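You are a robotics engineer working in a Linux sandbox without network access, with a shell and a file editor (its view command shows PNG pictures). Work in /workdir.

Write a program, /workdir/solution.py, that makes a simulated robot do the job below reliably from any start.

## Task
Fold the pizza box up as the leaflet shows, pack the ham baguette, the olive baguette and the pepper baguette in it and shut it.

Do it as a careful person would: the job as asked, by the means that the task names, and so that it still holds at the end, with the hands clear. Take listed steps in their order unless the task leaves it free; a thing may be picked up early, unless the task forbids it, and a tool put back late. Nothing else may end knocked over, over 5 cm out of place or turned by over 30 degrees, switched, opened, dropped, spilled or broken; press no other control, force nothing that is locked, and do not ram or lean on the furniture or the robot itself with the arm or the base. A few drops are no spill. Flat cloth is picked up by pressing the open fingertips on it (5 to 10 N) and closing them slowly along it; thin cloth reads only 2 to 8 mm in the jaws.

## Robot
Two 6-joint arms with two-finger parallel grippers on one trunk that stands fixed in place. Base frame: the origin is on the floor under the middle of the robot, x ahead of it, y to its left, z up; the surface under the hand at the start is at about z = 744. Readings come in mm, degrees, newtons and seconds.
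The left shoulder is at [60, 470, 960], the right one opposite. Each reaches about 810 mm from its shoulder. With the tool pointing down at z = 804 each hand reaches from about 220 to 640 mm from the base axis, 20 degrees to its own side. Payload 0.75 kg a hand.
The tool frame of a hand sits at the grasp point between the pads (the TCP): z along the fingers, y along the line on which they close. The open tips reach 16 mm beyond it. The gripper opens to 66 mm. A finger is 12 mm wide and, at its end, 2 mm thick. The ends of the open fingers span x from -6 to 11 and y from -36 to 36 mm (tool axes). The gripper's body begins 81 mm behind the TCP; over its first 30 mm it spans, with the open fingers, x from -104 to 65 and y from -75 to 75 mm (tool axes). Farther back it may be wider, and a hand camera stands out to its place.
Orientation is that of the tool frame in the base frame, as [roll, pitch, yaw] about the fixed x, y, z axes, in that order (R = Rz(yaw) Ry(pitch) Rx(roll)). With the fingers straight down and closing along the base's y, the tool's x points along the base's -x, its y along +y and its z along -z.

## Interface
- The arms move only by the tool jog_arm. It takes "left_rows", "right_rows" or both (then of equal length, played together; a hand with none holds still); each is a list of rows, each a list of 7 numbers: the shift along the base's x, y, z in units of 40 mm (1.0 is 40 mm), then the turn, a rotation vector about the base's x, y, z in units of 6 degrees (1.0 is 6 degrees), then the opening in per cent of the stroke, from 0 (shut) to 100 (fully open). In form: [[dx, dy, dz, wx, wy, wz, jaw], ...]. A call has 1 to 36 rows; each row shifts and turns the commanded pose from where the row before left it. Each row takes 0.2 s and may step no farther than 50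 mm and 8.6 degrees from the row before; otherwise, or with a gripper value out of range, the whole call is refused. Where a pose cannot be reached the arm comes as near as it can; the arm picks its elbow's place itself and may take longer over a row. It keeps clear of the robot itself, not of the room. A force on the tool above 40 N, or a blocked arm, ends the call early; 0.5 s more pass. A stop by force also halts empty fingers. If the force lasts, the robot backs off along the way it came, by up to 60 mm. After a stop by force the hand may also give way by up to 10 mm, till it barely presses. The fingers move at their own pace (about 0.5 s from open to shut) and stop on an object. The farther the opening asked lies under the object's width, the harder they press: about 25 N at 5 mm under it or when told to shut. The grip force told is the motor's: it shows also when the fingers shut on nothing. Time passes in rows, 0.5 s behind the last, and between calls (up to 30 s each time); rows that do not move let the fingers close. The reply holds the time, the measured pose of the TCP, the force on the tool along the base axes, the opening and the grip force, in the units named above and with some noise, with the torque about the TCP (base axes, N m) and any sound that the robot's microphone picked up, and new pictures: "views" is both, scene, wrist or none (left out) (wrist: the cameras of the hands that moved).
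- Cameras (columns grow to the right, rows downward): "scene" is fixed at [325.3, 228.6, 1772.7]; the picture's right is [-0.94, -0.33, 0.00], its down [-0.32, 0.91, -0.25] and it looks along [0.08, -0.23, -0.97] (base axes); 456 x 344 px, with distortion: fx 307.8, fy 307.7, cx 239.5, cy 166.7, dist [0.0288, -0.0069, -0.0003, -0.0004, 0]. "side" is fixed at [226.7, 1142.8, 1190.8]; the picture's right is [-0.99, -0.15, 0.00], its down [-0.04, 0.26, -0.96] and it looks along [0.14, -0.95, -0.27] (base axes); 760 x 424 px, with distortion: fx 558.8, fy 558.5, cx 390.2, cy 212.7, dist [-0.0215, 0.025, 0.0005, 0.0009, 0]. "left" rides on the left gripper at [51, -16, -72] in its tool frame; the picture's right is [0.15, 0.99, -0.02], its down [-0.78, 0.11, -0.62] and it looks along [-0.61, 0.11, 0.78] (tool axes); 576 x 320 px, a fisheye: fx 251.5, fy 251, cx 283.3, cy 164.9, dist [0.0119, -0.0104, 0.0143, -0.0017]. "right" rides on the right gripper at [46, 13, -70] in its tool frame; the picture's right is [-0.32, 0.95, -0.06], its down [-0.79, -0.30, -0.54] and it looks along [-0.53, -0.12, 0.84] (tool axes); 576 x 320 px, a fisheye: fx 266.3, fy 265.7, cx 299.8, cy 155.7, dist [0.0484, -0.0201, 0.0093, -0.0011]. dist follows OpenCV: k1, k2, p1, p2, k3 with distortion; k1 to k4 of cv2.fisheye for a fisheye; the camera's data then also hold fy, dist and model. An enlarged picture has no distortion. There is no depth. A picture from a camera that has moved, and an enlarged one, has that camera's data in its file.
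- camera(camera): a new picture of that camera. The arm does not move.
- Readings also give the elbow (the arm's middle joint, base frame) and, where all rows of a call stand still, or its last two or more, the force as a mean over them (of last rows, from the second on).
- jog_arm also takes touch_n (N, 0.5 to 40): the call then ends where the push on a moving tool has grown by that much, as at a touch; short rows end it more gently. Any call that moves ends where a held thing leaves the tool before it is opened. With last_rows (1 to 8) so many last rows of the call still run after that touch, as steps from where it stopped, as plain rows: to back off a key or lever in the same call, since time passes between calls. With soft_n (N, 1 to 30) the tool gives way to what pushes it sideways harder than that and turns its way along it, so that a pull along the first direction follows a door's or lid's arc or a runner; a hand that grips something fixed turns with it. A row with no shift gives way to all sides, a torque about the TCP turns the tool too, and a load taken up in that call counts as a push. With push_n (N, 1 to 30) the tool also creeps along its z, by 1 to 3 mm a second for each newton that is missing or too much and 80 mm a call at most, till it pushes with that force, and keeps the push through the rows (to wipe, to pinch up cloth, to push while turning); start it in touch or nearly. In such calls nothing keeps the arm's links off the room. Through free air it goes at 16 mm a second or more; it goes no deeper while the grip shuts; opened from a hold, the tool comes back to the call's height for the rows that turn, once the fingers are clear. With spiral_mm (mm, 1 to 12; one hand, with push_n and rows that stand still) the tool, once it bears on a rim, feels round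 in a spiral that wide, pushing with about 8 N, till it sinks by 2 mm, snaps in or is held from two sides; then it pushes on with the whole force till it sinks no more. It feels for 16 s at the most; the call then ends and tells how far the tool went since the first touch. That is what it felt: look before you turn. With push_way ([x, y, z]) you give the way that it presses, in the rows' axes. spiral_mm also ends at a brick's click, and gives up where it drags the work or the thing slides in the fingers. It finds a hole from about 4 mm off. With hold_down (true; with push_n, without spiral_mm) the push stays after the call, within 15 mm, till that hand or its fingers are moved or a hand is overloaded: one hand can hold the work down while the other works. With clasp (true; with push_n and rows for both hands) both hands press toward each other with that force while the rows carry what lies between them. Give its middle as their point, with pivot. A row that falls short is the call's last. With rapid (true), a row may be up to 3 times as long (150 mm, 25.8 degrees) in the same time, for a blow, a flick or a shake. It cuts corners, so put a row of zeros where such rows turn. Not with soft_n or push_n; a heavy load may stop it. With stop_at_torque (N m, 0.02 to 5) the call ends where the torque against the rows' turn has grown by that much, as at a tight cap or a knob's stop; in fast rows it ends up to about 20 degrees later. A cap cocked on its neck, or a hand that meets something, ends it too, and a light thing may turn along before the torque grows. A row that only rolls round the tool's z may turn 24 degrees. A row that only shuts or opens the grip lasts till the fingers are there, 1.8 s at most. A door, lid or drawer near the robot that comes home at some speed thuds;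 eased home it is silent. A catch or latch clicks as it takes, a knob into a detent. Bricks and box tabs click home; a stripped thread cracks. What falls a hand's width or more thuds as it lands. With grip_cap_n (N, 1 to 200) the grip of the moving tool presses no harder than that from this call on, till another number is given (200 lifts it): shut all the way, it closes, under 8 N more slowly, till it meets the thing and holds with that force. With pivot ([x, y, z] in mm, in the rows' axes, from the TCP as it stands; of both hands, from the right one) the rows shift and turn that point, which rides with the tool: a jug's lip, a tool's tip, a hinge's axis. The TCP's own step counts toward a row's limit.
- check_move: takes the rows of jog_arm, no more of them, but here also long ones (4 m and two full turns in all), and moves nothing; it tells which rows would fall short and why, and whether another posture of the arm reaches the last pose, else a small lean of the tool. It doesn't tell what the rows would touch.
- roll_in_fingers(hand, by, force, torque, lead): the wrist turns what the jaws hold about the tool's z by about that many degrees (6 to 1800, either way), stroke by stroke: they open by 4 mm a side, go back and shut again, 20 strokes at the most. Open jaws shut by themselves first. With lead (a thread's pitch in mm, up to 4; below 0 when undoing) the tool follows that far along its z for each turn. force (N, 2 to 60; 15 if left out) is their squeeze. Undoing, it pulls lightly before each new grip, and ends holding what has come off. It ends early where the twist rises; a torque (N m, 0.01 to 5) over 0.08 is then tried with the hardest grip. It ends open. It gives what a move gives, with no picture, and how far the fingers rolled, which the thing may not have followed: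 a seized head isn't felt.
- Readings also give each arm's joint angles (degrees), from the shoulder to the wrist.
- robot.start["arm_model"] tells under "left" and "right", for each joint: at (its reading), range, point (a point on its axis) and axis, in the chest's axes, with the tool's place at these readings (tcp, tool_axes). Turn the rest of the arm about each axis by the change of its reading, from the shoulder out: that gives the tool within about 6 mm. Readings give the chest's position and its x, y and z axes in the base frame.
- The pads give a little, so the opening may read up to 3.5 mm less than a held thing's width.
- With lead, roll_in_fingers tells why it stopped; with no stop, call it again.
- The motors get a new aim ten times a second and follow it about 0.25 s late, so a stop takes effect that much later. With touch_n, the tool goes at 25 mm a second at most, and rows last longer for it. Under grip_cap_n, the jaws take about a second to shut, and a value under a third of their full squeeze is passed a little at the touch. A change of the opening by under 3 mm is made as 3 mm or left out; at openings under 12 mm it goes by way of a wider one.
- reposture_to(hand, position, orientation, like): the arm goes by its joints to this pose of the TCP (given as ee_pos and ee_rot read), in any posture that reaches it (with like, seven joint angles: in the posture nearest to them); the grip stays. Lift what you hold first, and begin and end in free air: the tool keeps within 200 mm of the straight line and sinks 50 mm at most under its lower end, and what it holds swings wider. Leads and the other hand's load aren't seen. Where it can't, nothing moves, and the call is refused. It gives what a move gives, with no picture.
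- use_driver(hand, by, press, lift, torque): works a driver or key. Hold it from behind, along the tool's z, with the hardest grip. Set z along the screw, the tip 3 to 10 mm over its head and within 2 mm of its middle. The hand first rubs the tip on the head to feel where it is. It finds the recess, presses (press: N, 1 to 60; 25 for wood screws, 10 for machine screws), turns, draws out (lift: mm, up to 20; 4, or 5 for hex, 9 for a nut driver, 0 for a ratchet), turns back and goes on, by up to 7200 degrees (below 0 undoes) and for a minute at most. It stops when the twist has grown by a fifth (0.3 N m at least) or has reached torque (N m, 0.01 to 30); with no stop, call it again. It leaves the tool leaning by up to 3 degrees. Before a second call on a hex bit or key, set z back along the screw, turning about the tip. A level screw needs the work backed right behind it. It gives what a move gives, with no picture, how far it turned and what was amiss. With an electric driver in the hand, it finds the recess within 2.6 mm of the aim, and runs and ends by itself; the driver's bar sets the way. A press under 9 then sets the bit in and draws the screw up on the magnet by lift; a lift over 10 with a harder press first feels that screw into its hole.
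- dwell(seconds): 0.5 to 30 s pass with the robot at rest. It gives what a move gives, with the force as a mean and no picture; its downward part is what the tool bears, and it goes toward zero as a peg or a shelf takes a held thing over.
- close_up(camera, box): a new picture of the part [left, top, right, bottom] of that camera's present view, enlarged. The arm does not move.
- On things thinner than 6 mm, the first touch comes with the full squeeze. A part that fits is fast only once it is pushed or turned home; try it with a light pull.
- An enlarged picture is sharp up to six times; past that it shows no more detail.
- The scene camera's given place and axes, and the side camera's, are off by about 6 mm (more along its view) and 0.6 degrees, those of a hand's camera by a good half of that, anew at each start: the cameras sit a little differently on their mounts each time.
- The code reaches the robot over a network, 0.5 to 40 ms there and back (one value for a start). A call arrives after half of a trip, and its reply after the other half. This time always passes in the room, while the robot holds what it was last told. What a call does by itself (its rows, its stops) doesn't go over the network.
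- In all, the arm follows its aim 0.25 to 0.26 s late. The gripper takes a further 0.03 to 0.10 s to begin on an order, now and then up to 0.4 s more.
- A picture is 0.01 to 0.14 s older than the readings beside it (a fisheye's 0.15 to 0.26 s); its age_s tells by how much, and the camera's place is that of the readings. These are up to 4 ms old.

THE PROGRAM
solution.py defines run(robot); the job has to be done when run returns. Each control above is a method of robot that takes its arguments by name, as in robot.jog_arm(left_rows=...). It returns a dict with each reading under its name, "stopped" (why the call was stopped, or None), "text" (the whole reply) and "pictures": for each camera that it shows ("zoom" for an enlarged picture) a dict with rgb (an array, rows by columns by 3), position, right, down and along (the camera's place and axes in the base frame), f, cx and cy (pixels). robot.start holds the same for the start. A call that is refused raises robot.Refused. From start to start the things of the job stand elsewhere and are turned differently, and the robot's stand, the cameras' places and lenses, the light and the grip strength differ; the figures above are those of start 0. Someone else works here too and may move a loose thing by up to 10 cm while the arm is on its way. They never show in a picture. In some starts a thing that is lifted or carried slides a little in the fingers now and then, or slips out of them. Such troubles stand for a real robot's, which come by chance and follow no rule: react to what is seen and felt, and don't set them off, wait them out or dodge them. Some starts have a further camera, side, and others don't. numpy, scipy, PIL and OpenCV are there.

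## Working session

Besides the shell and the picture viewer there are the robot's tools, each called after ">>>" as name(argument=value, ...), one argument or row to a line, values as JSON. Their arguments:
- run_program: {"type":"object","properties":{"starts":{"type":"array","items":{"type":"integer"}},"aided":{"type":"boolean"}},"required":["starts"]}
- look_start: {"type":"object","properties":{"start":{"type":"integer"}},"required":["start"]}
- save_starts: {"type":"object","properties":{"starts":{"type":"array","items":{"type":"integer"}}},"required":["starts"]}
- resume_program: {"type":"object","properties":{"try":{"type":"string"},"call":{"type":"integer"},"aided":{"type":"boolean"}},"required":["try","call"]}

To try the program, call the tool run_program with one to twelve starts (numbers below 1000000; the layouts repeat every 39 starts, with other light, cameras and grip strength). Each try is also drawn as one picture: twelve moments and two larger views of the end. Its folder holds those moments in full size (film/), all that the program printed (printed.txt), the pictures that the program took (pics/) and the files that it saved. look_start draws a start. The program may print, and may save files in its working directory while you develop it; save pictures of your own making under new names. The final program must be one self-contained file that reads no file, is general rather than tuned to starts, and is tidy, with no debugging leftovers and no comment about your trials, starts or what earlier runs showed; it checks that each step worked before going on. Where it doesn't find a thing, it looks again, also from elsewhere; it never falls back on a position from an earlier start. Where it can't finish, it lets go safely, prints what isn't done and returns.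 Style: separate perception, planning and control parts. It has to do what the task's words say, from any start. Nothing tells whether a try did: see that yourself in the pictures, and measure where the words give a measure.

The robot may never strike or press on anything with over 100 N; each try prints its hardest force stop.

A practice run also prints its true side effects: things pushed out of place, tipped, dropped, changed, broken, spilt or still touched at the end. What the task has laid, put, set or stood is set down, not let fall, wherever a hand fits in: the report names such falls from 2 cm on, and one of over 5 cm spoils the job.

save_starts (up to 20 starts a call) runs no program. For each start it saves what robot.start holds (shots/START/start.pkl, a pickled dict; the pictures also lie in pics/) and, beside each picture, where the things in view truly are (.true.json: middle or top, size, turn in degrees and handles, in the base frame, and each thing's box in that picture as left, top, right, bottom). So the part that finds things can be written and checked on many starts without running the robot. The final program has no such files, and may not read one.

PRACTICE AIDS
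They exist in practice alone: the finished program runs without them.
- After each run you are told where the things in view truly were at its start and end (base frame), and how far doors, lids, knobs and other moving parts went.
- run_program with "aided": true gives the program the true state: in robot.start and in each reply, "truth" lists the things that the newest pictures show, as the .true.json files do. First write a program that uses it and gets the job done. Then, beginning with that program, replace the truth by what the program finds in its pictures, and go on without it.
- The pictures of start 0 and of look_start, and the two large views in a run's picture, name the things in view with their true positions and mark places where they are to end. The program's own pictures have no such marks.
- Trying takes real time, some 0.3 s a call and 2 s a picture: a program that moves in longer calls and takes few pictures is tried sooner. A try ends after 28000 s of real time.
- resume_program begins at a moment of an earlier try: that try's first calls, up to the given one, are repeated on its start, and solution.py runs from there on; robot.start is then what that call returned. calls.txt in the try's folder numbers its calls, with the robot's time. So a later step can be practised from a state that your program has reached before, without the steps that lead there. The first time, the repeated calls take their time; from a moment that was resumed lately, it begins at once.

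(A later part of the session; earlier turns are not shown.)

```bash
cd /workdir && cat src/d_stroke.py
```

```text
# ======================================================================================
# Planning: strokes, each in many variants, in the frame of the box
# ======================================================================================

ROLL = 21.0
FRONT = ("front", "rim", "inner", "far front ear", "near front ear")
LID = ("back", "lid", "flap")


@dataclass
class Key:
    """A pose of the hand, the folds expected there, the push to give, and mm a row on the way to it."""
    tip: np.ndarray
    rot: np.ndarray
    gap: float
    folds: dict = field(default_factory=dict)
    push: np.ndarray = field(default_factory=lambda: np.zeros(3))
    step: float = 8.0
    mark: str = ""


@dataclass
class Stroke:
    """Keys to go through, the panels that the fingers may touch, and the hardest push with its place."""
    keys: list
    touches: tuple
    cost: float = 0.0
    load: tuple = (np.zeros(3), np.zeros(3))

    def poses(self):
        return tuple(np.array([getattr(key, name) for key in self.keys]) for name in ("tip", "rot", "gap"))


def both_ways_round(strokes):
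    return strokes + [replace(s, keys=[replace(key, rot=key.rot @ rz(180)) for key in s.keys]) for s in strokes]


def hold_strokes(box, heading):
    """Open fingertips on the base or the flat front strip, the hand leaning back from about `heading`."""
    rots = [rz(h) @ DOWN for h in range(0, 180, 45)]
    rots += [lean(heading + h, tilt) @ rz(heading + h) @ DOWN for h in (-45, -15, 15, 45) for tilt in (15, 28, 42)]
    strip = [96, 135] if box.folds["front"] < 5 and box.standing() else []
    return both_ways_round([Stroke([Key(vec(x, y, CARD), rot, STROKE)], ("base",), max(y - 80, 0) / 40)
                            for x, y, rot in product((-50, -25, 0, 25, 50), (-66, -33, 0, 33, 66, *strip), rots)])


def wall_grips(box, height=30):
    """Jaws astride a standing wall, ready to shut on it and hold it upright."""
    strokes = []
    for wall, along, roll in product(box.standing(), (-60, -30, 0, 30, 60), (-45, -30, -15, 0, 15, 30, 45)):
        middle, axes = box.crease(wall)
        key = Key(middle + axes @ vec(-3.5 * (wall == "front"), along, height), axes @ lean(90, roll) @ rz(-90) @ DOWN,
                  36.0, mark="grip")
        strokes.append(Stroke([key], FRONT if wall == "front" else (wall, wall + " back ear"), abs(roll) / 90))
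    return both_ways_round(strokes)


def side_holds(box, _):
    """A side wall held upright: its end keeps the front wall from falling inwards."""
    return wall_grips(box.folded({"front": 0}), 16)


class Hook:
    """The inner face of the outer finger at a panel's edge; places are taken from a crease on the table."""

    def __init__(self, box, panel, along, way):
        middle, self.axes = box.crease(panel)
        self.origin, self.panel, self.way = middle + along * self.axes[:, 1], panel, way

    def key(self, out, up, slope, roll, skew=0.0, gap=STROKE, push=(0, 0), **more):
        rot = self.axes @ rz(self.way * skew) @ lean(180, slope) @ lean(90, self.way * roll) @ rz(90) @ DOWN
        tip = self.origin + self.axes @ vec(out, 0, up) + rot @ vec(-6 * self.way, gap / 2, 0)
        return Key(tip, rot, gap, push=self.axes @ vec(-push[0], 0, push[1]), **more)

    def catch(self, length, slope, push):
        """One corner of the tip presses on the edge and lifts it as the hand rolls; the other slips under."""
        table, press = -CARD / 2, (push, -2)
        return [self.key(length + 7, 40, slope, 0, 12),
                self.key(length + 7, 7, slope, 0, 12),
                self.key(length + 7, table, slope, 0, 12, push=(0, -5), step=3, mark="table"),
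                self.key(length + 1.5, table, slope, 0, 12, push=(push, -3), step=2, mark="edge"),
                self.key(length + 1.0, table, slope, ROLL / 2, 12, push=press, step=2),
                self.key(length + 0.3, table, slope, ROLL, 12, push=press, step=2, mark="halt"),
                self.key(length - 1.8, table, slope, ROLL, 0, push=press, step=2, mark="halt")]

    def under_edge(self, length, angle, depth, slope, roll, **more):
        """The edge, `length` from the crease and raised by `angle`, lies `depth` up the finger."""
        face = min(slope + 5, 90 - angle)
        out = length * cos(angle) + CARD / 2 * sin(angle) - depth * sin(face)
        up = length * sin(angle) - CARD / 2 * cos(angle) - depth * cos(face)
        return self.key(out, up, slope, roll, folds={self.panel: angle}, **more)

    def load(self, length, newtons):
        return self.origin + length * self.axes[:, 0], -newtons * self.axes[:, 0]


def lifted(key, height, shift=0.0, **more):
    return replace(key, tip=key.tip + height * UP + shift, **{"push": np.zeros(3), "step": 12.0, "mark": "", **more})


def side_strokes(box, side):
    """Catch a side wall and bend it well past upright, so that it springs back to standing; its ears splay."""
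    strokes, rest = [], {side: 88, side + " front ear": -20, side + " back ear": -20}
    for along, way, slope in product((-75, -38, 0, 38, 75), (1, -1), (16, 12, 8)):
        hook = Hook(box, side, along, way)
        keys = hook.catch(48, slope, 18)
        for angle, depth, gap, push in ((12, 4, 66, (17, 4.5)), (22, 4, 66, (17, 4.5)), (36, 5, 66, (16, 1)),
                                        (52, 8, 66, (9, 0)), (75, 14, 50, (5, 0)), (100, 14, 26, (4, 0)),
                                        (120, 14, 26, (4, -2)), (137, 13, 26, (4, -5)), (150, 12, 26, (2, -14))):
            keys.append(hook.under_edge(48, angle, depth, slope, ROLL, gap=gap, push=push, step=2 + angle / 35))
        keys[-1].mark = "crease"
        keys += [hook.under_edge(48, angle, 12, slope, ROLL, gap=26) for angle in (120, 88)]
        keys.append(lifted(keys[-1], 40, 8 * hook.axes[:, 0], folds=rest))
        strokes.append(Stroke(keys, (side,), (16 - slope) / 16, hook.load(48, 18)))
    return both_ways_round(strokes)


def astride(normal, way, roll=0.0):
    """Tool axes for jaws that close along a panel's `normal` and point in its plane, `roll` off `way`."""
    return np.c_[np.cross(normal, way), normal, way] @ ry(roll)


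def poke(spot, normal, rot, gap, depth, **more):
    """The outer finger, over its last `depth`, lies against a panel's outer face; its tip is beside `spot`."""
    corners = np.minimum(finger_points(0, (0, depth)), vec(99, 0, 99)) @ rot.T
    return Key(spot + gap / 2 * rot[:, 1] - (CARD / 2 + (corners @ normal).max()) * normal, rot, gap, **more)


def ear_strokes(box, ear):
    """Turn an ear in with the jaws, so that its side stays upright, then sweep it well past square."""
    side, crease, way, _ = PANELS[ear]
    box = box.folded({side: min(box.folds[side], 85)})
    down = -np.sign(crease[0]) * box.frame(side)[0][:, 0]
    strokes = []
    for roll, last in product((-30, -15, 0, 15, 30), (60, 80, 100)):
        def face(angle):
            state = box.folded({ear: angle})
            return state.place(ear, crease + 32 * way), state.frame(ear)[0][:, 2]

        keys = [Key(face(angle)[0], astride(face(angle)[1], down, roll), 0.0, {ear: angle})
                for angle in np.linspace(box.folds[ear], last, 6)]
        rot, first = keys[-1].rot, replace(keys[0], gap=48.0)
        keys += [poke(*face(angle), rot, 10 + 32 * sin(angle - last), 22, folds={ear: angle}, step=5)
                 for angle in np.linspace(last, 147 if "front" in ear else 152, 5)]
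        keys[-1].mark = "crease"
        keys += [replace(keys[-3], gap=40.0), Key(face(85)[0], rot, 40.0, {ear: 85})]
        keys = [lifted(first, 45), first, *keys, lifted(keys[-1], 45)]
        strokes.append(Stroke(keys, (ear,), (roll / 45) ** 2, (face(90)[0], 2.5 * face(90)[1])))
    return both_ways_round(strokes)


def front_strokes(box, _):
    """Catch the far edge of the front wall's strip and raise it."""
    strokes = []
    for along, way, slope in product((-15, 15), (1, -1), (20, 14, 8)):
        hook = Hook(box, "front", along, way)
        keys = hook.catch(100, slope, 13)
        for length, angle, depth, push in ((99.5, 10, 4, (10, 1.5)), (98, 25, 6, (8, 2)), (98, 45, 13, (4, 2)),
                                           (99, 68, 17, (2, 0)), (100, 92, 17, (2, 0)), (100, 72, 14, (0, 0)),
                                           (101, 50, 10, (0, 0)), (108, 45, 0, (0, 0))):
            keys.append(hook.under_edge(length, angle, depth, slope, ROLL, push=push, step=3 + angle / 15))
        keys.append(lifted(keys[-1], 30, folds={"front": 38, "rim": 6, "inner": 6}))
        strokes.append(Stroke(keys, FRONT, (20 - slope) / 20, hook.load(100, 13)))
    return both_ways_round(strokes)


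def roll_strokes(box, _):
    """Roll rim and inner wall over the ears with one finger, the other behind the wall; squeeze the tabs home."""
    rest = vec(*(box.folds[name] for name in FRONT[:3]))
    upright = np.maximum(rest, (90, 20, 8))
    strokes = []
    for along, slope, roll in product((-15, 15), (36, 28, 20), (-24, -12, 0, 12, 24)):
        def on_inner(angles, lever, room, force, tilt=slope, **more):
            folds = dict(zip(FRONT, angles))
            state = box.folded(folds)
            spot, normal = state.place("inner", PANELS["inner"][1] + vec(along, lever, 0)), state.frame("inner")[0][:, 2]
            rot = astride(vec(0, -cos(tilt), sin(tilt)), vec(0, -sin(tilt), -cos(tilt)), roll)
            corners = np.maximum(finger_points(0, (0, 18)), vec(-99, 0, -99)) @ rot.T
            tip = spot - (CARD / 2 + (corners @ normal).max()) * normal
            gap = min((PANELS["front"][1][1] + CARD / 2 + room - tip[1]) / cos(tilt), STROKE)
            if tilt:
                gap = np.clip((tip[2] - 16) / sin(tilt), 0, gap)
            return Key(tip - gap / 2 * rot[:, 1], rot, gap, folds, force * normal, 5, **more)

        first = on_inner(rest, 28, 200, 0)
        keys = [lifted(first, 45, vec(0, 27, 0)), lifted(first, -7, vec(0, 27, 0)), lifted(first, -4, step=5),
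                on_inner((rest + upright) / 2, 26, 200, 2), on_inner(upright, 21, 200, 6, mark="bend"),
                on_inner((90, 38, 10), 18, 24, 8, mark="bend"), on_inner((90, 54, 10), 14, 14, 10, mark="bend"),
                on_inner((87, 72, 10), 11, 4, 12, mark="halt"), on_inner((85, 88, 6), 11, 3.5, 16, mark="crease")]
        for front, inner, lever, part, force in ((87, 8, 27, 0.8, 7), (88, 30, 27, 0.6, 8), (89, 50, 27, 0.35, 5),
                                                 (90, 66, 28, 0, 3), (90, 66, 43, 0, 0)):
            keys.append(on_inner((front, 90, inner), lever, (90 - front) / 2, force, part * slope, mark="halt"))
        keys.append(replace(on_inner((90, 90, 90), 39, 0, 0, 0), gap=0.0, mark="tabs"))
        keys.append(replace(keys[-1], gap=30.0, mark=""))
        keys.append(lifted(keys[-1], 100))
        strokes.append(Stroke(keys, FRONT, (roll / 36) ** 2 + (slope < 25) / 2, (vec(along, 96, 0), vec(0, -8, 0))))
    return both_ways_round(strokes)


def on_panel(box, panel, spot, way, folds, roll=0.0, gap=0.0, **more):
    """Jaws astride a panel with their tips at `spot`, pointing in `way` (both in the flat cut's axes)."""
    rot, shift = box.folded(folds).frame(panel)
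    return Key(rot @ spot + shift, astride(rot[:, 2], rot @ way, roll), gap, folds, **more)


def on_flap(box, along, back, lid, flap, pull=0.0, roll=0.0, **more):
    key = on_panel(box, "flap", PANELS["flap"][1] + vec(along, -12, 0), vec(0, 1, 0),
                   {"back": back, "lid": lid, "flap": flap}, roll, **more)
    return replace(key, push=-pull * key.rot[:, 2])


def back_strokes(box, _):
    """Catch the lid's flap, grip it, and pull back wall and lid upright."""
    strokes = []
    for along, way, slope in product((-35, 0, 35), (1, -1), (20, 12)):
        hook = Hook(box, "back", along, way)
        keys = hook.catch(269, slope, 11)
        for length, angle, depth, tilt, roll, push in ((269, 3, 4, 34, ROLL, 6), (268, 10, 12, 50, 12, 2),
                                                       (267, 22, 27, 60, 0, 0)):
            keys.append(hook.under_edge(length, angle, depth, tilt, roll, push=(push, 0), step=3 + angle / 3, mark="halt"))
        keys.append(on_flap(box, along, 14, 12, 3, step=5, mark="grip"))
        keys += [on_flap(box, along, back, lid, 0, pull, step=20, mark="halt")
                 for back, lid, pull in ((36, 6, 6), (54, 3, 7), (72, 2, 8), (91, 6, 8))]
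        keys[-1].mark = "set"
        keys += [on_flap(box, along, back, lid, 0, step=24) for back, lid in ((72, 5), (53, 1))]
        keys.append(replace(keys[-1], gap=STROKE, step=8))
        keys.append(lifted(keys[-1], 0, -50 * keys[-1].rot[:, 2]))
        strokes.append(Stroke(keys, LID, (20 - slope) / 20, hook.load(269, 11)))
    return both_ways_round(strokes)


def wing_strokes(box, wing):
    """Grip a wing from the flap's end and turn it in."""
    _, crease, way, _ = PANELS[wing]
    strokes = []
    for start, most in product((0, 15), (134, 124)):
        keys = [on_panel(box, wing, crease + 27 * way + vec(0, -48, 0), vec(0, 1, 0), {wing: angle},
                         way[0] * np.interp(angle, (20, 110), (start, 26)))
                for angle in (*np.linspace(box.folds[wing], most, 7), 100, 0.58 * most)]
        keys[-3].mark = "set"
        first, last = replace(keys[0], gap=50.0), replace(keys[-1], gap=30.0)
        keys = [lifted(first, 0, -65 * first.rot[:, 2]), first, *keys, last, lifted(last, 0, -65 * last.rot[:, 2])]
        strokes.append(Stroke(keys, (wing, *LID), (134 - most) / 10 + (15 - start) / 30))
    return both_ways_round(strokes)


def pinch_strokes(box, wing):
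    """One finger bears behind the lid and raises it a little; the other's pad takes a wing over by its edge."""
    strokes, rest = [], box.folds[wing]
    for roll, most in product((-5, 10, 25, 40), (38, 30)):
        lead = max(finger_size(depth)[0] * cos(roll) - depth * sin(roll) for depth in (0, 18))

        def behind(reach, skew=most, gap=STROKE, angle=rest, room=0.0, push=0.0, **more):
            folds = {"back": box.folds["back"] + 11 * (not room), "lid": box.folds["lid"] + 4 * (not room), wing: angle}
            middle, axes = box.folded(folds).crease(wing)
            out, inside, crease = axes[:, 0], axes[:, 2], box.folded(folds).frame("lid")[0][:, 1]
            normal, across = cos(skew) * inside + sin(skew) * out, cos(skew) * out - sin(skew) * inside
            tip = middle - 51 * crease + reach * out - (CARD / 2 + room) * inside + lead * across + gap / 2 * normal
            return Key(tip, astride(normal, cos(roll) * crease - sin(roll) * across), gap, folds, -push * out, **more)

        def on_edge(angle, skew, slack, **more):
            span = (40 * sin(angle) + 10 * sin(skew) + CARD / 2) / cos(skew)
            return behind(40 * cos(angle) - 10 * cos(skew) - span * sin(skew), skew, min(span + slack, STROKE), angle, **more)

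        first = behind(-12, room=14)
        way_in = [lifted(first, 0, -90 * first.rot[:, 2]), first, behind(-12)]
        keys = [on_edge(rest, most, STROKE), *[on_edge(rest, most, -3)] * 3, on_edge(100, 0.85 * most, -3, push=3, step=5),
                on_edge(125, 0.5 * most, -2, push=4, step=5, mark="halt"), on_edge(146, 0.2 * most, -1, push=3, step=5),
                on_edge(160, 4, 0, push=2, step=4, mark="set"), behind(-48, 8, angle=95, step=4)]
        strokes.append(Stroke([*way_in, *keys, *way_in[::-1]], (wing, *LID), (38 - most) / 25 + (roll < 0),
                              (keys[5].tip, keys[5].push)))
    return both_ways_round(strokes)


def flap_strokes(box, _):
    """Grip the flap and turn it in, but no farther than square: its spring is what holds the lid shut."""
    back, lid, flap = (box.folds[name] for name in ("back", "lid", "flap"))
    strokes = []
    for along, roll in product((-30, 0, 30), (-20, 0, 20)):
        keys = [on_flap(box, along, back, lid, angle, roll=roll, step=12) for angle in (*np.linspace(flap, 92, 7), 70, 50)]
        keys[-3].mark = "set"
        first, last = replace(keys[0], gap=50.0), replace(keys[-1], gap=40.0)
        keys = [lifted(first, 0, -55 * first.rot[:, 2]), first, *keys, last, lifted(last, 0, -55 * last.rot[:, 2])]
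        strokes.append(Stroke(keys, LID[::-1], abs(roll) / 40))
    return both_ways_round(strokes)


def swing_strokes(box):
    """Swing the lid over with two fingertips till the wings are inside; later, back the box from behind."""
    back, lid = box.folds["back"], box.folds["lid"]
    strokes = []
    for along, first, last in product((-20, 0, 20), (14, 24), (40, 46, 52)):
        def on_lid(back, lid, lever, part, room=0.0, **more):
            folds, slope = {"back": back, "lid": lid}, first + part * (last - first)
            rot, shift = box.folded(folds).frame("lid")
            tip = shift + rot @ (PANELS["lid"][1] + vec(along, -lever, -CARD / 2 - room - 6 * abs(cos(back + lid - slope))))
            return Key(tip, lean(90, 90 - slope) @ rz(90) @ DOWN, STROKE, folds, step=10, **more)

        under = on_lid(back, lid, 158, 0, 20)
        stop = Key(vec(along, -98.1 - 6 * sin(last), 36), on_lid(90, 70, 90, 1).rot, STROKE, {"back": 90, "lid": 72})
        keys = [lifted(under, 0, -50 * under.rot[:, 2]), under, on_lid(62, lid + 6, 152, 0.3, mark="halt"),
                on_lid(88, 14 + lid / 2, 142, 0.7, mark="halt"), on_lid(90, 32, 130, 1, mark="halt"), on_lid(90, 42, 100, 1, mark="halt"),
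                on_lid(90, 53, 82, 1, mark="halt"), on_lid(90, 64, 74, 1, push=-2 * UP, mark="over"),
                on_lid(90, 68, 62, 1, 20), lifted(stop, 45, vec(0, -12, 0)), lifted(stop, 0, vec(0, -12, 0)),
                replace(stop, step=3, mark="over"), lifted(stop, 0, vec(0, -12, 0)), lifted(stop, 60, vec(0, -40, 0))]
        strokes.append(Stroke(keys, LID, abs(along) / 40 + (first > 20) / 2))
    forks = Stroke([key for s in tuck_strokes(box) for key in s.keys[:2]], ()).poses()
    return [replace(s, cost=s.cost + penalty(hands_apart(Stroke(s.keys[7:], ()).poses(), forks).min() - 8, 20))
            for s in both_ways_round(strokes)]


def stop_strokes():
    """Fingertips before the front wall, so that the box cannot slide away; the hand leans clear of the flap."""
    strokes = []
    for along, (tilt, twist, gap) in product((-20, 0, 20), ((32, 90, STROKE), (45, 90, STROKE), (45, 0, 0), (55, 0, 0))):
        stop = Key(vec(along, 101 + 3 * sin(twist), 33), lean(-90, tilt) @ rz(twist) @ DOWN, gap, step=3, mark="over")
        aside = lifted(stop, 55, vec(0, 35, 0))
        strokes.append(Stroke([aside, lifted(stop, 2, vec(0, 10, 0)), stop, lifted(stop, 20, vec(0, 25, 0)), aside],
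                              FRONT, abs(along) / 40 + cos(twist)))
    return both_ways_round(strokes)


def tuck_strokes(box):
    """Fork the lid's front corner, tuck the flap in and press the lid home."""
    rest = box.folds["flap"]
    strokes = []
    for along, roll, back in product((-25, 0, 25), (-20, 0, 20), (37, 28)):
        def fork(lid, flap, lever, push=(0, 0), **more):
            folds = {"back": 90, "lid": lid, "flap": flap}
            top, front = (box.folded(folds).place(panel, PANELS["flap"][1] + vec(along, y, -CARD / 2))
                          for panel, y in (("lid", back), ("flap", -lever)))
            across = unit(front - top)
            way = rx(-90) @ across
            return Key((top + front) / 2 - 6 * abs(sin(roll)) * way, astride(across, way, roll),
                       np.linalg.norm(front - top), folds, -vec(0, *push), 3, **more)

        held, home = fork(68, rest, 28, mark="over"), fork(90, 8, 26, (0, 6), mark="set")
        keys = [lifted(held, 40), held, fork(69, (rest + 95) / 2, 28, (3, 0), mark="halt"), fork(71, 90, 27, (5, 0), mark="halt"),
                fork(75, 97, 25, (6, 0), mark="halt"), fork(81, 98, 20, (6, 2), mark="halt"), fork(82, 70, 23, mark="halt"), fork(83, 12, 26), home,
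                lifted(home, 8, step=2, mark="halt"), lifted(home, 60)]
        strokes.append(Stroke(keys, (*LID, *FRONT), abs(along) / 40 + abs(roll) / 20))
    return both_ways_round(strokes)


def loaf_grips(centre, yaw, pitch, gap):
    """Jaws astride a baguette, leaning by `pitch` along it: the grip itself, and the way out of it."""
    strokes = []
    for roll, way in product((0, -8, 8, -16, 16), (0, 180)):
        key = Key(vec(*centre[:2], 7 + abs(roll) / 8), rz(yaw + way) @ rx(roll) @ ry(pitch) @ DOWN, gap, step=5)
        strokes.append(Stroke([key, lifted(key, 0, -55 * key.rot[:, 2])], ("base",), (roll / 18) ** 2 + (pitch / 36) ** 2))
    return strokes


def carry_strokes(pick, put, righting):
    """Look at a baguette, take it, and carry it level just clear of the walls, turning either way.

    The hand rights itself by `righting` as it lays the baguette down, which then turns between the pads.
    """
    (grip, above), down = pick.keys, put.keys[0]
    first, last = lifted(grip, 61), lifted(down, 61, rot=down.rot @ ry(righting))
    look = lifted(grip, 0, grip.rot @ vec(50, 0, -80), gap=STROKE)
    swing = wrap(atan2(*last.rot[1::-1, 1]) - atan2(*first.rot[1::-1, 1]))
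    strokes = []
    for angle in (swing, swing - np.copysign(360, swing)):
        rest = turn_of(rz(-angle) @ last.rot @ first.rot.T)
        way = [replace(last, tip=first.tip + t * (last.tip - first.tip), rot=rz(t * angle) @ turn(t * rest) @ first.rot,
                       step=22) for t in np.linspace(0, 1, 9)[1:]]
        strokes.append(Stroke([look, above, grip, first, *way, *put.keys], ("base",), pick.cost + put.cost + abs(angle) / 200))
    return strokes
```

```bash
cd /workdir && cat src/b_box.py; cat dev/dbg.py; cat dev/e20.py; cat show part sum
```

```text
# ======================================================================================
# The box: its cut, in the frame of its base (x to the far side, y to the front wall)
# ======================================================================================

CARD = 3.2


def mirrored(half):
    return half + [(-x, y) for x, y in reversed(half)]


def cut_panels():
    """Each panel's parent, a point on its crease, its way from the crease, and its flat outline."""
    panels = {
        "base": (None, (0, 0), (0, 1), mirrored([(91.5, -96.5), (91.5, 96.5)])),
        "front": ("base", (0, 96.5), (0, 1), mirrored([(93, 96.5), (93, 144.5)])),
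        "rim": ("front", (0, 144.5), (0, 1), mirrored([(88.6, 144.5), (88.6, 151.4)])),
        "inner": ("rim", (0, 151.4), (0, 1), mirrored([(88.6, 151.4), (86, 196.4)])),
        "back": ("base", (0, -96.5), (0, -1), mirrored([(91, -145), (91, -96.5)])),
        "lid": ("back", (0, -145), (0, -1), mirrored([(87.3, -326.2), (87.3, -145)])),
        "flap": ("lid", (0, -326.2), (0, -1), mirrored([(70.7, -365.3), (82, -326.2)]))}
    for s, side in ((1, "far"), (-1, "near")):
        for name, parent, crease, way, outline in (
                (side, "base", (91.5, 0), (1, 0), [(91.5, -93.2), (139.5, -93.2), (139.5, 93.2), (91.5, 93.2)]),
                (side + " front ear", side, (116.3, 93.2), (0, 1),
                 [(94.8, 93.2), (137.9, 93.2), (137.9, 132.5), (128, 152.3), (94.8, 152.3)]),
                (side + " back ear", side, (116.3, -93.2), (0, -1),
                 [(94.8, -147.5), (128, -147.5), (137.9, -129), (137.9, -93.2), (94.8, -93.2)]),
                (side + " wing", "lid", (87.3, -236), (1, 0),
                 [(87.3, -318.5), (127.2, -304.3), (127.2, -194), (120.5, -180), (112, -166.5), (102.5, -156.5),
                  (87.3, -150.5)])):
            panels[name] = (parent, (s * crease[0], crease[1]), (s * way[0], way[1]),
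                            [(s * x, y) for x, y in outline][::s])
    return {name: (parent, vec(*crease, 0), vec(*way, 0), np.c_[outline, np.zeros(len(outline))])
            for name, (parent, crease, way, outline) in panels.items()}


def outline_points(outline, step):
    """Points along a closed outline, and the outward normal at each."""
    points, normals = [], []
    for a, b in zip(outline, np.roll(outline, -1, 0)):
        count = int(np.ceil(np.linalg.norm(b - a) / step))
        points += [a + (b - a) * (i + 0.5) / count for i in range(count)]
        normals += [np.cross(unit(b - a), UP)] * count
    return np.array(points), np.array(normals)


PANELS = cut_panels()
SURFACES = {name: np.concatenate([outline, outline_points(outline, 10)[0],
                                  outline_points((outline + outline.mean(0)) / 2, 30)[0]])
            for name, (_, _, _, outline) in PANELS.items()}


class Box:
    """Where the box stands (the table's point under its middle) and how far each crease is folded."""

    def __init__(self, origin, yaw, folds=None):
        self.origin, self.yaw = np.array(origin, float), float(yaw)
        self.folds = dict(folds or dict.fromkeys(PANELS, 0.0))

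    @property
    def rot(self):
        return rz(self.yaw)

    def at(self, x, y, z=0.0):
        return self.origin + self.rot @ vec(x, y, z)

    def local(self, points):
        return (points - self.origin) @ self.rot

    def folded(self, changes):
        return Box(self.origin, self.yaw, {**self.folds, **changes})

    def frame(self, name):
        """Rotation and shift that take a panel's flat coordinates to the base frame."""
        parent, crease, way, _ = PANELS[name]
        if parent is None:
            return self.rot, self.origin + CARD / 2 * UP
        rot, shift = self.frame(parent)
        fold = turn(self.folds[name] * vec(way[1], -way[0], 0))
        return rot @ fold, shift + rot @ (crease - fold @ crease)

    def place(self, name, points):
        rot, shift = self.frame(name)
        return np.asarray(points, float) @ rot.T + shift

    def crease(self, name):
        """A crease's middle and its axes: out to the unfolded panel, along the crease, and to the inside."""
        parent, crease, way, _ = PANELS[name]
        return self.place(parent, crease), self.frame(parent)[0] @ np.c_[way, np.cross(UP, way), UP]

    def surface(self):
        return np.concatenate([self.place(name, points) for name, points in SURFACES.items()])

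    def standing(self):
        return [wall for wall in ("far", "near", "front") if self.folds[wall] > 65]

    def at_origin(self):
        return Box(np.zeros(3), 0, self.folds)


class Block:
    """A convex obstacle, as planes with outward normals."""

    def __init__(self, normals, points, loose=False):
        self.normals, self.loose = unit(np.array(normals, float)), loose
        self.offsets = (self.normals * points).sum(1)

    def distance(self, points):
        return (self.normals @ points.reshape(-1, 3).T - self.offsets[:, None]).max(0).reshape(points.shape[:-1])


def upright_block(centre, yaw, size, slanted=False):
    """A block standing on `centre`; a slanted one slopes down to its own -y edge."""
    normals = np.r_[np.eye(3), -np.eye(3)[:2]]
    points = normals * size * vec(0.5, 0.5, 1)
    if slanted:
        normals[4] = 0, -size[2], size[1]
    return Block(normals @ rz(yaw).T, centre + points @ rz(yaw).T, loose=True)


def hull_block(points):
    """The upright prism round points."""
    corners = points[cv2.convexHull(points[:, :2].astype(np.float32), returnPoints=False)[:, 0]]
    return Block(np.cross(np.roll(corners, -1, 0) - corners, UP), corners)


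def platform_blocks(table_height):
    """The robot's slab, under which flat card fits, and its column; both with the margin that it keeps from them."""
    return [Block([(1, 0, 0), UP, -UP], [(180, 0, 0), 845 * UP, (table_height + 12) * UP]),
            Block([(1, 0, 0), (1, 1, 0), (1, -1, 0), UP], [(100, 0, 0), (100, 190, 0), (100, -190, 0), 845 * UP])]
import pickle
np.set_printoptions(precision=1,suppress=True,linewidth=170)
LOG=[];EXTRA={};OUT=open('out.txt','w')
import builtins
def say(*a): builtins.print(*a,file=OUT,flush=True)
_call=Rig.call
def _logged(self,control,**kw):
    r=_call(self,control,**kw); self.last=r
    for t in r.get('truth',[]):
        EXTRA[t['name']]=t
        if t['name'][10:] in NAMES: TF[NAMES[t['name'][10:]]]=t['now']
    LOG.append(dict({k:v for k,v in r.items() if k!='pictures'},job=jobstate(),name=control,kw=kw,TF=dict(TF),extra=dict(EXTRA),st={h:dict(q=a.q,q_read=a.q_read,q_aim=a.q_aim,sense=a.sense,travel=a.travel,sent=a.sent,gap=a.gap,mean=a.servo.mean.copy(),cov=a.servo.cov.copy(),zero=a.zero_error,push=a.push.copy(),pose=a.pose,aim=(a.aim.tip,a.aim.rot)) for h,a in self.arms.items()}))
    ex=[l for l in r['text'].split('\n') if l and not l.startswith(('left_','right_','chest','time','truth')) and 'joints allow' not in l and l!='taken' and 'stops so far' not in l and 'of its own' not in l or 'sound' in l or 'heard' in l]
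    if ex: say('  #',len(LOG),ex)
    return r
Rig.call=_logged
def savelog(): LOG.append(dict(LOG[-1],job=jobstate(),st={h:dict(LOG[-1]['st'][h],zero=a.zero_error) for h,a in JOB[0].rig.arms.items()})); pickle.dump(LOG,open('log.pkl','wb'))
def _proj(p,X):
    d=np.asarray(X,float)-p['position']; return np.array([p['f']*(d@p['right'])/(d@p['along'])+p['cx'],p['f']*(d@p['down'])/(d@p['along'])+p['cy']]),d@p['along']
SHORT={'right side':'Rs','left side':'Ls','right front ear':'Rfe','left front ear':'Lfe','right back ear':'Rbe','left back ear':'Lbe','front wall':'fw','wall top':'wt','inner wall':'iw','back wall':'bw','lid':'lid','left lid wing':'Lw','right lid wing':'Rw','lid flap':'flap'}
def tstate(r):
    t={x['name']:x for x in r.get('truth',[])}; b=t.get('pizza box',{})
    return (f"box {b['centre'][0]:.0f},{b['centre'][1]:.0f},{wrap(b['yaw']-180):.0f} "+(f"t{b['tilt']} " if b['tilt'] else '') if b else '')+' '.join(f"{s}={t['pizza box '+n]['now']:.3g}" for n,s in SHORT.items() if 'pizza box '+n in t and abs(t['pizza box '+n]['now'])>.5)
def keep(p,name):
    cv2.imwrite(f's_{len(LOG):03d}_{name}.png',p['rgb'][:,:,::-1]); pickle.dump({k:v for k,v in p.items() if k!='rgb'},open(f's_{len(LOG):03d}_{name}.pkl','wb'))
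def snap(rig,name,at,size=250,cam='side',arm=None):
    if not hasattr(rig,'_c'): rig._c=dict(rig.robot.start['pictures'])
    if cam in HANDS: r=rig.call('camera',camera=cam); keep(r['pictures'][cam],name)
    else:
        if cam not in rig._c: rig._c[cam]=rig.call('camera',camera=cam)['pictures'][cam]
        p=rig._c[cam]; u,z=_proj(p,at); H,W=p['rgb'].shape[:2]; w=min(W/2,size/2*p['f']/z); h=w*H/W
        u=np.clip(u,[w,h],[W-w,H-h])
        r=rig.call('close_up',camera=cam,box=[int(u[0]-w),int(u[1]-h),int(u[0]+w),int(u[1]+h)]); keep(r['pictures']['zoom'],name)
    say(len(LOG),name,tstate(r),*([] if arm is None else ['| err',arm.pose[0]-arm.aim.tip,'F',arm.force,'w',arm.width]))
NAMES={'right side':'near','left side':'far','right front ear':'near front ear','left front ear':'far front ear','right back ear':'near back ear','left back ear':'far back ear','front wall':'front','wall top':'rim','inner wall':'inner','back wall':'back','lid':'lid','left lid wing':'far wing','right lid wing':'near wing','lid flap':'flap'}
TF=dict.fromkeys(PANELS,0.)
def truebox(r):
    t={x['name']:x for x in r['truth']}; b=t['pizza box']; seen={m:t['pizza box '+n] for n,m in NAMES.items() if 'pizza box '+n in t}
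    TF.update({m:v['now'] for m,v in seen.items()})
    z=(sum(b['foot_top_z'])+b['centre'][2])/3-1.6
    def ok(m):
        p=PANELS[m][0]; return p=='base' or p in seen and ok(p)
    f=lambda x:np.concatenate([x[:2]-b['centre'][:2],[wrap(x[2]-b['yaw']+180)]]+[(Box([*x[:2],z],x[2],TF).place(m,PANELS[m][1])-v['pivot'])[:2] for m,v in seen.items() if ok(m)])
    x=least_squares(f,[*b['centre'][:2],wrap(b['yaw']-180)]).x; return Box([*x[:2],z],x[2],TF)
def tbox(rig):
    b=truebox(rig.last); return b.origin,b.yaw
PREV={}
def delta(r):
    o=[]
    for w in tstate(r).replace('box ','box=').split():
        k,_,v=w.partition('=')
        if k=='box' or not v: ch=PREV.get(k)!=v
        else: ch=abs(float(PREV.get(k,0))-float(v))>1.5; w=f'{k}={float(v):.0f}'
        if ch: PREV[k]=v; o.append(w)
    return ' '.join(o)
def tell(rig,name,arm):
    say(len(LOG),name,delta(rig.last),'|',' '.join(f'{v:.0f}' for v in (arm.pose[0]-arm.aim.tip)@JOB[0].box.rot),f'w{arm.width:.0f} g{rig.last.get(arm.name+"_gripper_force",0):.0f} p{np.linalg.norm(arm.push):.0f}')
def ang(rig,s):
    t={x['name']:x for x in rig.last.get('truth',[])}
    for n,k in SHORT.items():
        if k==s and 'pizza box '+n in t: return t['pizza box '+n]['now']
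    return np.nan
RESUME=None
_init=Rig.__init__
def _resumed(self,robot):
    self.last=robot.start
    if RESUME is None: return _init(self,robot)
    robot.start.setdefault('arm_model',RESUME['arm_model']); _init(self,robot); LOG.extend([None]*RESUME['n']); TF.update(RESUME['TF']); EXTRA.update(RESUME['extra']); self._c=RESUME['cams']
    for h,a in self.arms.items():
        s=RESUME['st'][h]; a.q_aim,a.sense,a.sent,a.gap,a.servo.mean,a.servo.cov,a.zero_error=[s[k] for k in('q_aim','sense','sent','gap','mean','cov','zero')]; a.push=s.get('push',np.zeros(3))
Rig.__init__=_resumed

import time
_wh=Planner.with_holder
def _wh2(self,strokes,*a,**k):
    t=time.process_time(); p=_wh(self,strokes,*a,**k)
    say(f' plan {strokes[0].touches[0]} P={len(self.places)} {time.process_time()-t:.1f}s',*([None] if p.box is None else [f'{p.cost:.1f}',p.box.origin[:2].round(),round(p.box.yaw),p.hands[0],f'sc{p.strokes[0].cost:.1f}',p.strokes[0].keys[1].tip[:2].round(),'hold',p.strokes[1].keys[0].tip[:2],p.strokes[1].keys[0].rot[:2,2]])); return p
Planner.with_holder=_wh2
SNAP=set()
def _note(self,key,arm):
    tell(self.rig,(key.mark or 'end')+f" t{self.rig.last.get('time',0):.0f}",arm)
    if key.mark in SNAP: snap(self.rig,key.mark,arm.pose[0],300)
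Job.note=_note

JOB=[]
def jobstate():
    if not JOB: return None
    j=JOB[0]; e=j.eyes; t=e.tracker
    return pickle.dumps(dict(colours=e.colours,mounts=e.mounts,tray=e.tray,unsure=e.unsure,tr=t and (t.mean,t.cov,t.locked),room=j.room and [vars(b) for b in (*j.room.blocks,j.room.table)],clicks=j.rig.clicks,rest={k:v for k,v in vars(j).items() if k not in('rig','eyes','room')}))
def mkblock(d):
    b=Block.__new__(Block); b.loose=len(d['offsets'])==5; vars(b).update(d); return b
_ji=Job.__init__
def _ji2(self,robot):
    if RESUME: robot.start['pictures']=RESUME['cams']
    _ji(self,robot); JOB.append(self); EXTRA.update({t['name']:t for t in robot.start.get('truth',[])})
    if RESUME:
        s=pickle.loads(RESUME['job']); e=self.eyes; e.colours,e.mounts=s['colours'],s['mounts']; e.tracker=Tracker(self.rig.chains,np.zeros(4)); e.tracker.mean,e.tracker.cov,e.tracker.locked=(*s['tr'],LOCKED)[:3]; e.tray=s.get('tray'); e.unsure=s.get('unsure',())
        bl=[mkblock(d) for d in s['room']]; self.room=Room(bl[:3],bl[3:-1],bl[-1]); vars(self).update(s['rest']); self.rig.clicks=s['clicks']
    else: pickle.dump(robot.start,open('start.pkl','wb'))
Job.__init__=_ji2
VIEWS=open('views.pkl','wb')
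_view=Eyes.view
def _view2(self,camera,data):
    v=_view(self,camera,data); v.raw=dict(data,rgb=cv2.imencode('.png',data['rgb'])[1]); v.colours=self.colours[camera]; return v
Eyes.view=_view2
def record(eyes,views,**more):
    t=eyes.tracker
    pickle.dump(dict(n=len(LOG),locked=t.locked,unsure=eyes.unsure,mean=t.mean.copy(),cov=t.cov.copy(),TF=dict(TF),extra=dict(EXTRA),views=[(v.camera,v.raw,v.colours,v.mount,v.joints) for v in views],**more),VIEWS); VIEWS.flush()
_fit=Tracker.fit
def _fit2(self,views,*a,**k):
    r=_fit(self,views,*a,**k); self.told=' '.join(f'{v.camera[0]}{m.sum()}/{len(m)}' for v,m in zip(views,r[0])); return r
Tracker.fit=_fit2
def versus(job):
    if 'pizza box' not in {t['name'] for t in job.rig.last.get('truth',[])}: return ''
    tb=truebox(job.rig.last); b=job.box
    return 'd '+' '.join(f'{v:.0f}' for v in (*(b.origin-tb.origin),b.yaw-tb.yaw))+' '+' '.join(f'{n}:{b.folds[n]:.0f}/{TF[n]:.0f}' for n in PANELS if abs(b.folds[n]-TF[n])>3)
# tracing only: the job itself uses no truth
print=say
_up=Eyes.update
def _up2(self,views):
    record(self,views); ok=_up(self,views); say(len(LOG),'see',ok,self.tracker.told,versus(JOB[0])); return ok
Eyes.update=_up2
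_ff=find_fold
def find_fold(box,pictures,name,sp):
    a,m=_ff(box,pictures,name,sp); say(f'  fold {name}: {a[name]:.0f} ({m:.0f}) true {TF[name]:.0f}',*(f'{k} {v:.0f}/{TF[k]:.0f}' for k,v in list(a.items())[1:])); return a,m
def off(p,n): return (f'{p[0]-EXTRA[n]["centre"][0]:.0f},{p[1]-EXTRA[n]["centre"][1]:.0f},{wrap(p[3]-EXTRA[n]["yaw"],180):.0f}' if n in EXTRA else f'@{p[0]:.0f},{p[1]:.0f},{p[3]:.0f}')
_fr=Eyes.find_room
def _fr2(self,*e):
    t=time.process_time(); r=_fr(self,*e)
    say(len(LOG),f'room {time.process_time()-t:.0f}s',*([None] if not r else [off(r[0],'leaflet'),off(r[1][0],'baking tray'),f'{r[1][1][0]:.0f}',*(n[0]+off(p,n+' baguette') for n,p in r[2].items())])); return r
Eyes.find_room=_fr2
_fl=Eyes.find_loaf
def _fl2(self,h,l):
    r=_fl(self,h,l); say(len(LOG),'loaf',None if r is None else r-l); return r
Eyes.find_loaf=_fl2
def timed(name):
    f=getattr(Planner,name)
    def g(self,*a):
        t=time.process_time(); p=f(self,*a)
        say(f' plan {name} P={len(self.places)} {time.process_time()-t:.1f}s',*([None] if p.box is None else [f'{p.cost:.1f}',p.box.origin[:2].round(),round(p.box.yaw),p.hands[0],*(f'sc{s.cost:.1f}' for s in p.strokes)])); return p
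    setattr(Planner,name,g)
timed('for_packing'); timed('in_turn')
_ach=Job.achieve
def _ach2(self,name,*a):
    say('==',len(LOG),name); _ach(self,name,*a)
Job.achieve=_ach2
_run=run
def run(robot):
    try: _run(robot)
    finally: savelog()
Job.note=lambda self,key,arm: (key.mark in('crease','set','tabs','over') or key.step==5 and not key.mark) and _note(self,key,arm)
#!/bin/bash
cat /workdir/runs/$1/out.txt | tr -s ' ' | sed 's/\.0\([], ]\)/\1/g; s/; the commanded pose is now the measured one//; s/ (the readings are from after the stop)//; s/-0 /0 /g; s/see True //'
#!/bin/bash
./show $1 | grep -v "stops so far[^,]*, the hardest at [0-9]* N'\]$" | awk -v a=$2 -v b=$3 '{n=($1=="#"||$1=="==")?$2:$1; if(n+0>0)c=n+0; if(c>=a&&c<=b)print}' | cut -c1-${4:-120}
#!/usr/bin/env python3
# compact summary of runs: steps, troubles, stops, fold misreadings
import sys,glob,re
for d in sorted(sum((glob.glob(f'/workdir/runs/{a}') for a in sys.argv[1:]),[])):
    out=[]; last=''
    for l in open(d+'/out.txt'):
        l=l.strip(); s=None
        if l.startswith('=='): name=l; w=l.split(); step=f'\n  [{w[1]} {" ".join(x for x in w[2:] if x not in("the","in","baguette"))}]'
        elif l.startswith('Trouble'): s='!'+l.split(': ',1)[1][:44]
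        elif l.startswith('Not done'): s='NOT DONE '+l[l.index('('):][:70]
        elif l.startswith('The box'): s='DONE'; step=''
        elif m:=re.match(r'fold (.*): (\S+) \((\S+)\) true (\S+)',l):
            if float(m[3])>3.5 and not('wing' in m[1] and float(m[4])>125) and not(m[1] in('flap','far wing','near wing') and 'shut' in name) and abs(float(m[2])-float(m[4]))>9: s=f'{m[1]} {m[2]}/{m[4]}({m[3]})'
        elif m:=re.match(r'# (\d+) .*stopped in row (\d+) \((.).*?: (.{8})',l):
            if 'held' not in l: s=f'#{m[1]}{m[3]} {m[4]}'
        elif m:=re.match(r'(\d+) see False (\S+)',l): s=f'{m[1]}:{m[2]}'
        elif 'room' in l and l.endswith('None'): s='noroom'
        if s and s!=last: out.append(step+' '+s); step=''; last=s
    print(d.split('/')[-1]+';'.join(out))
```

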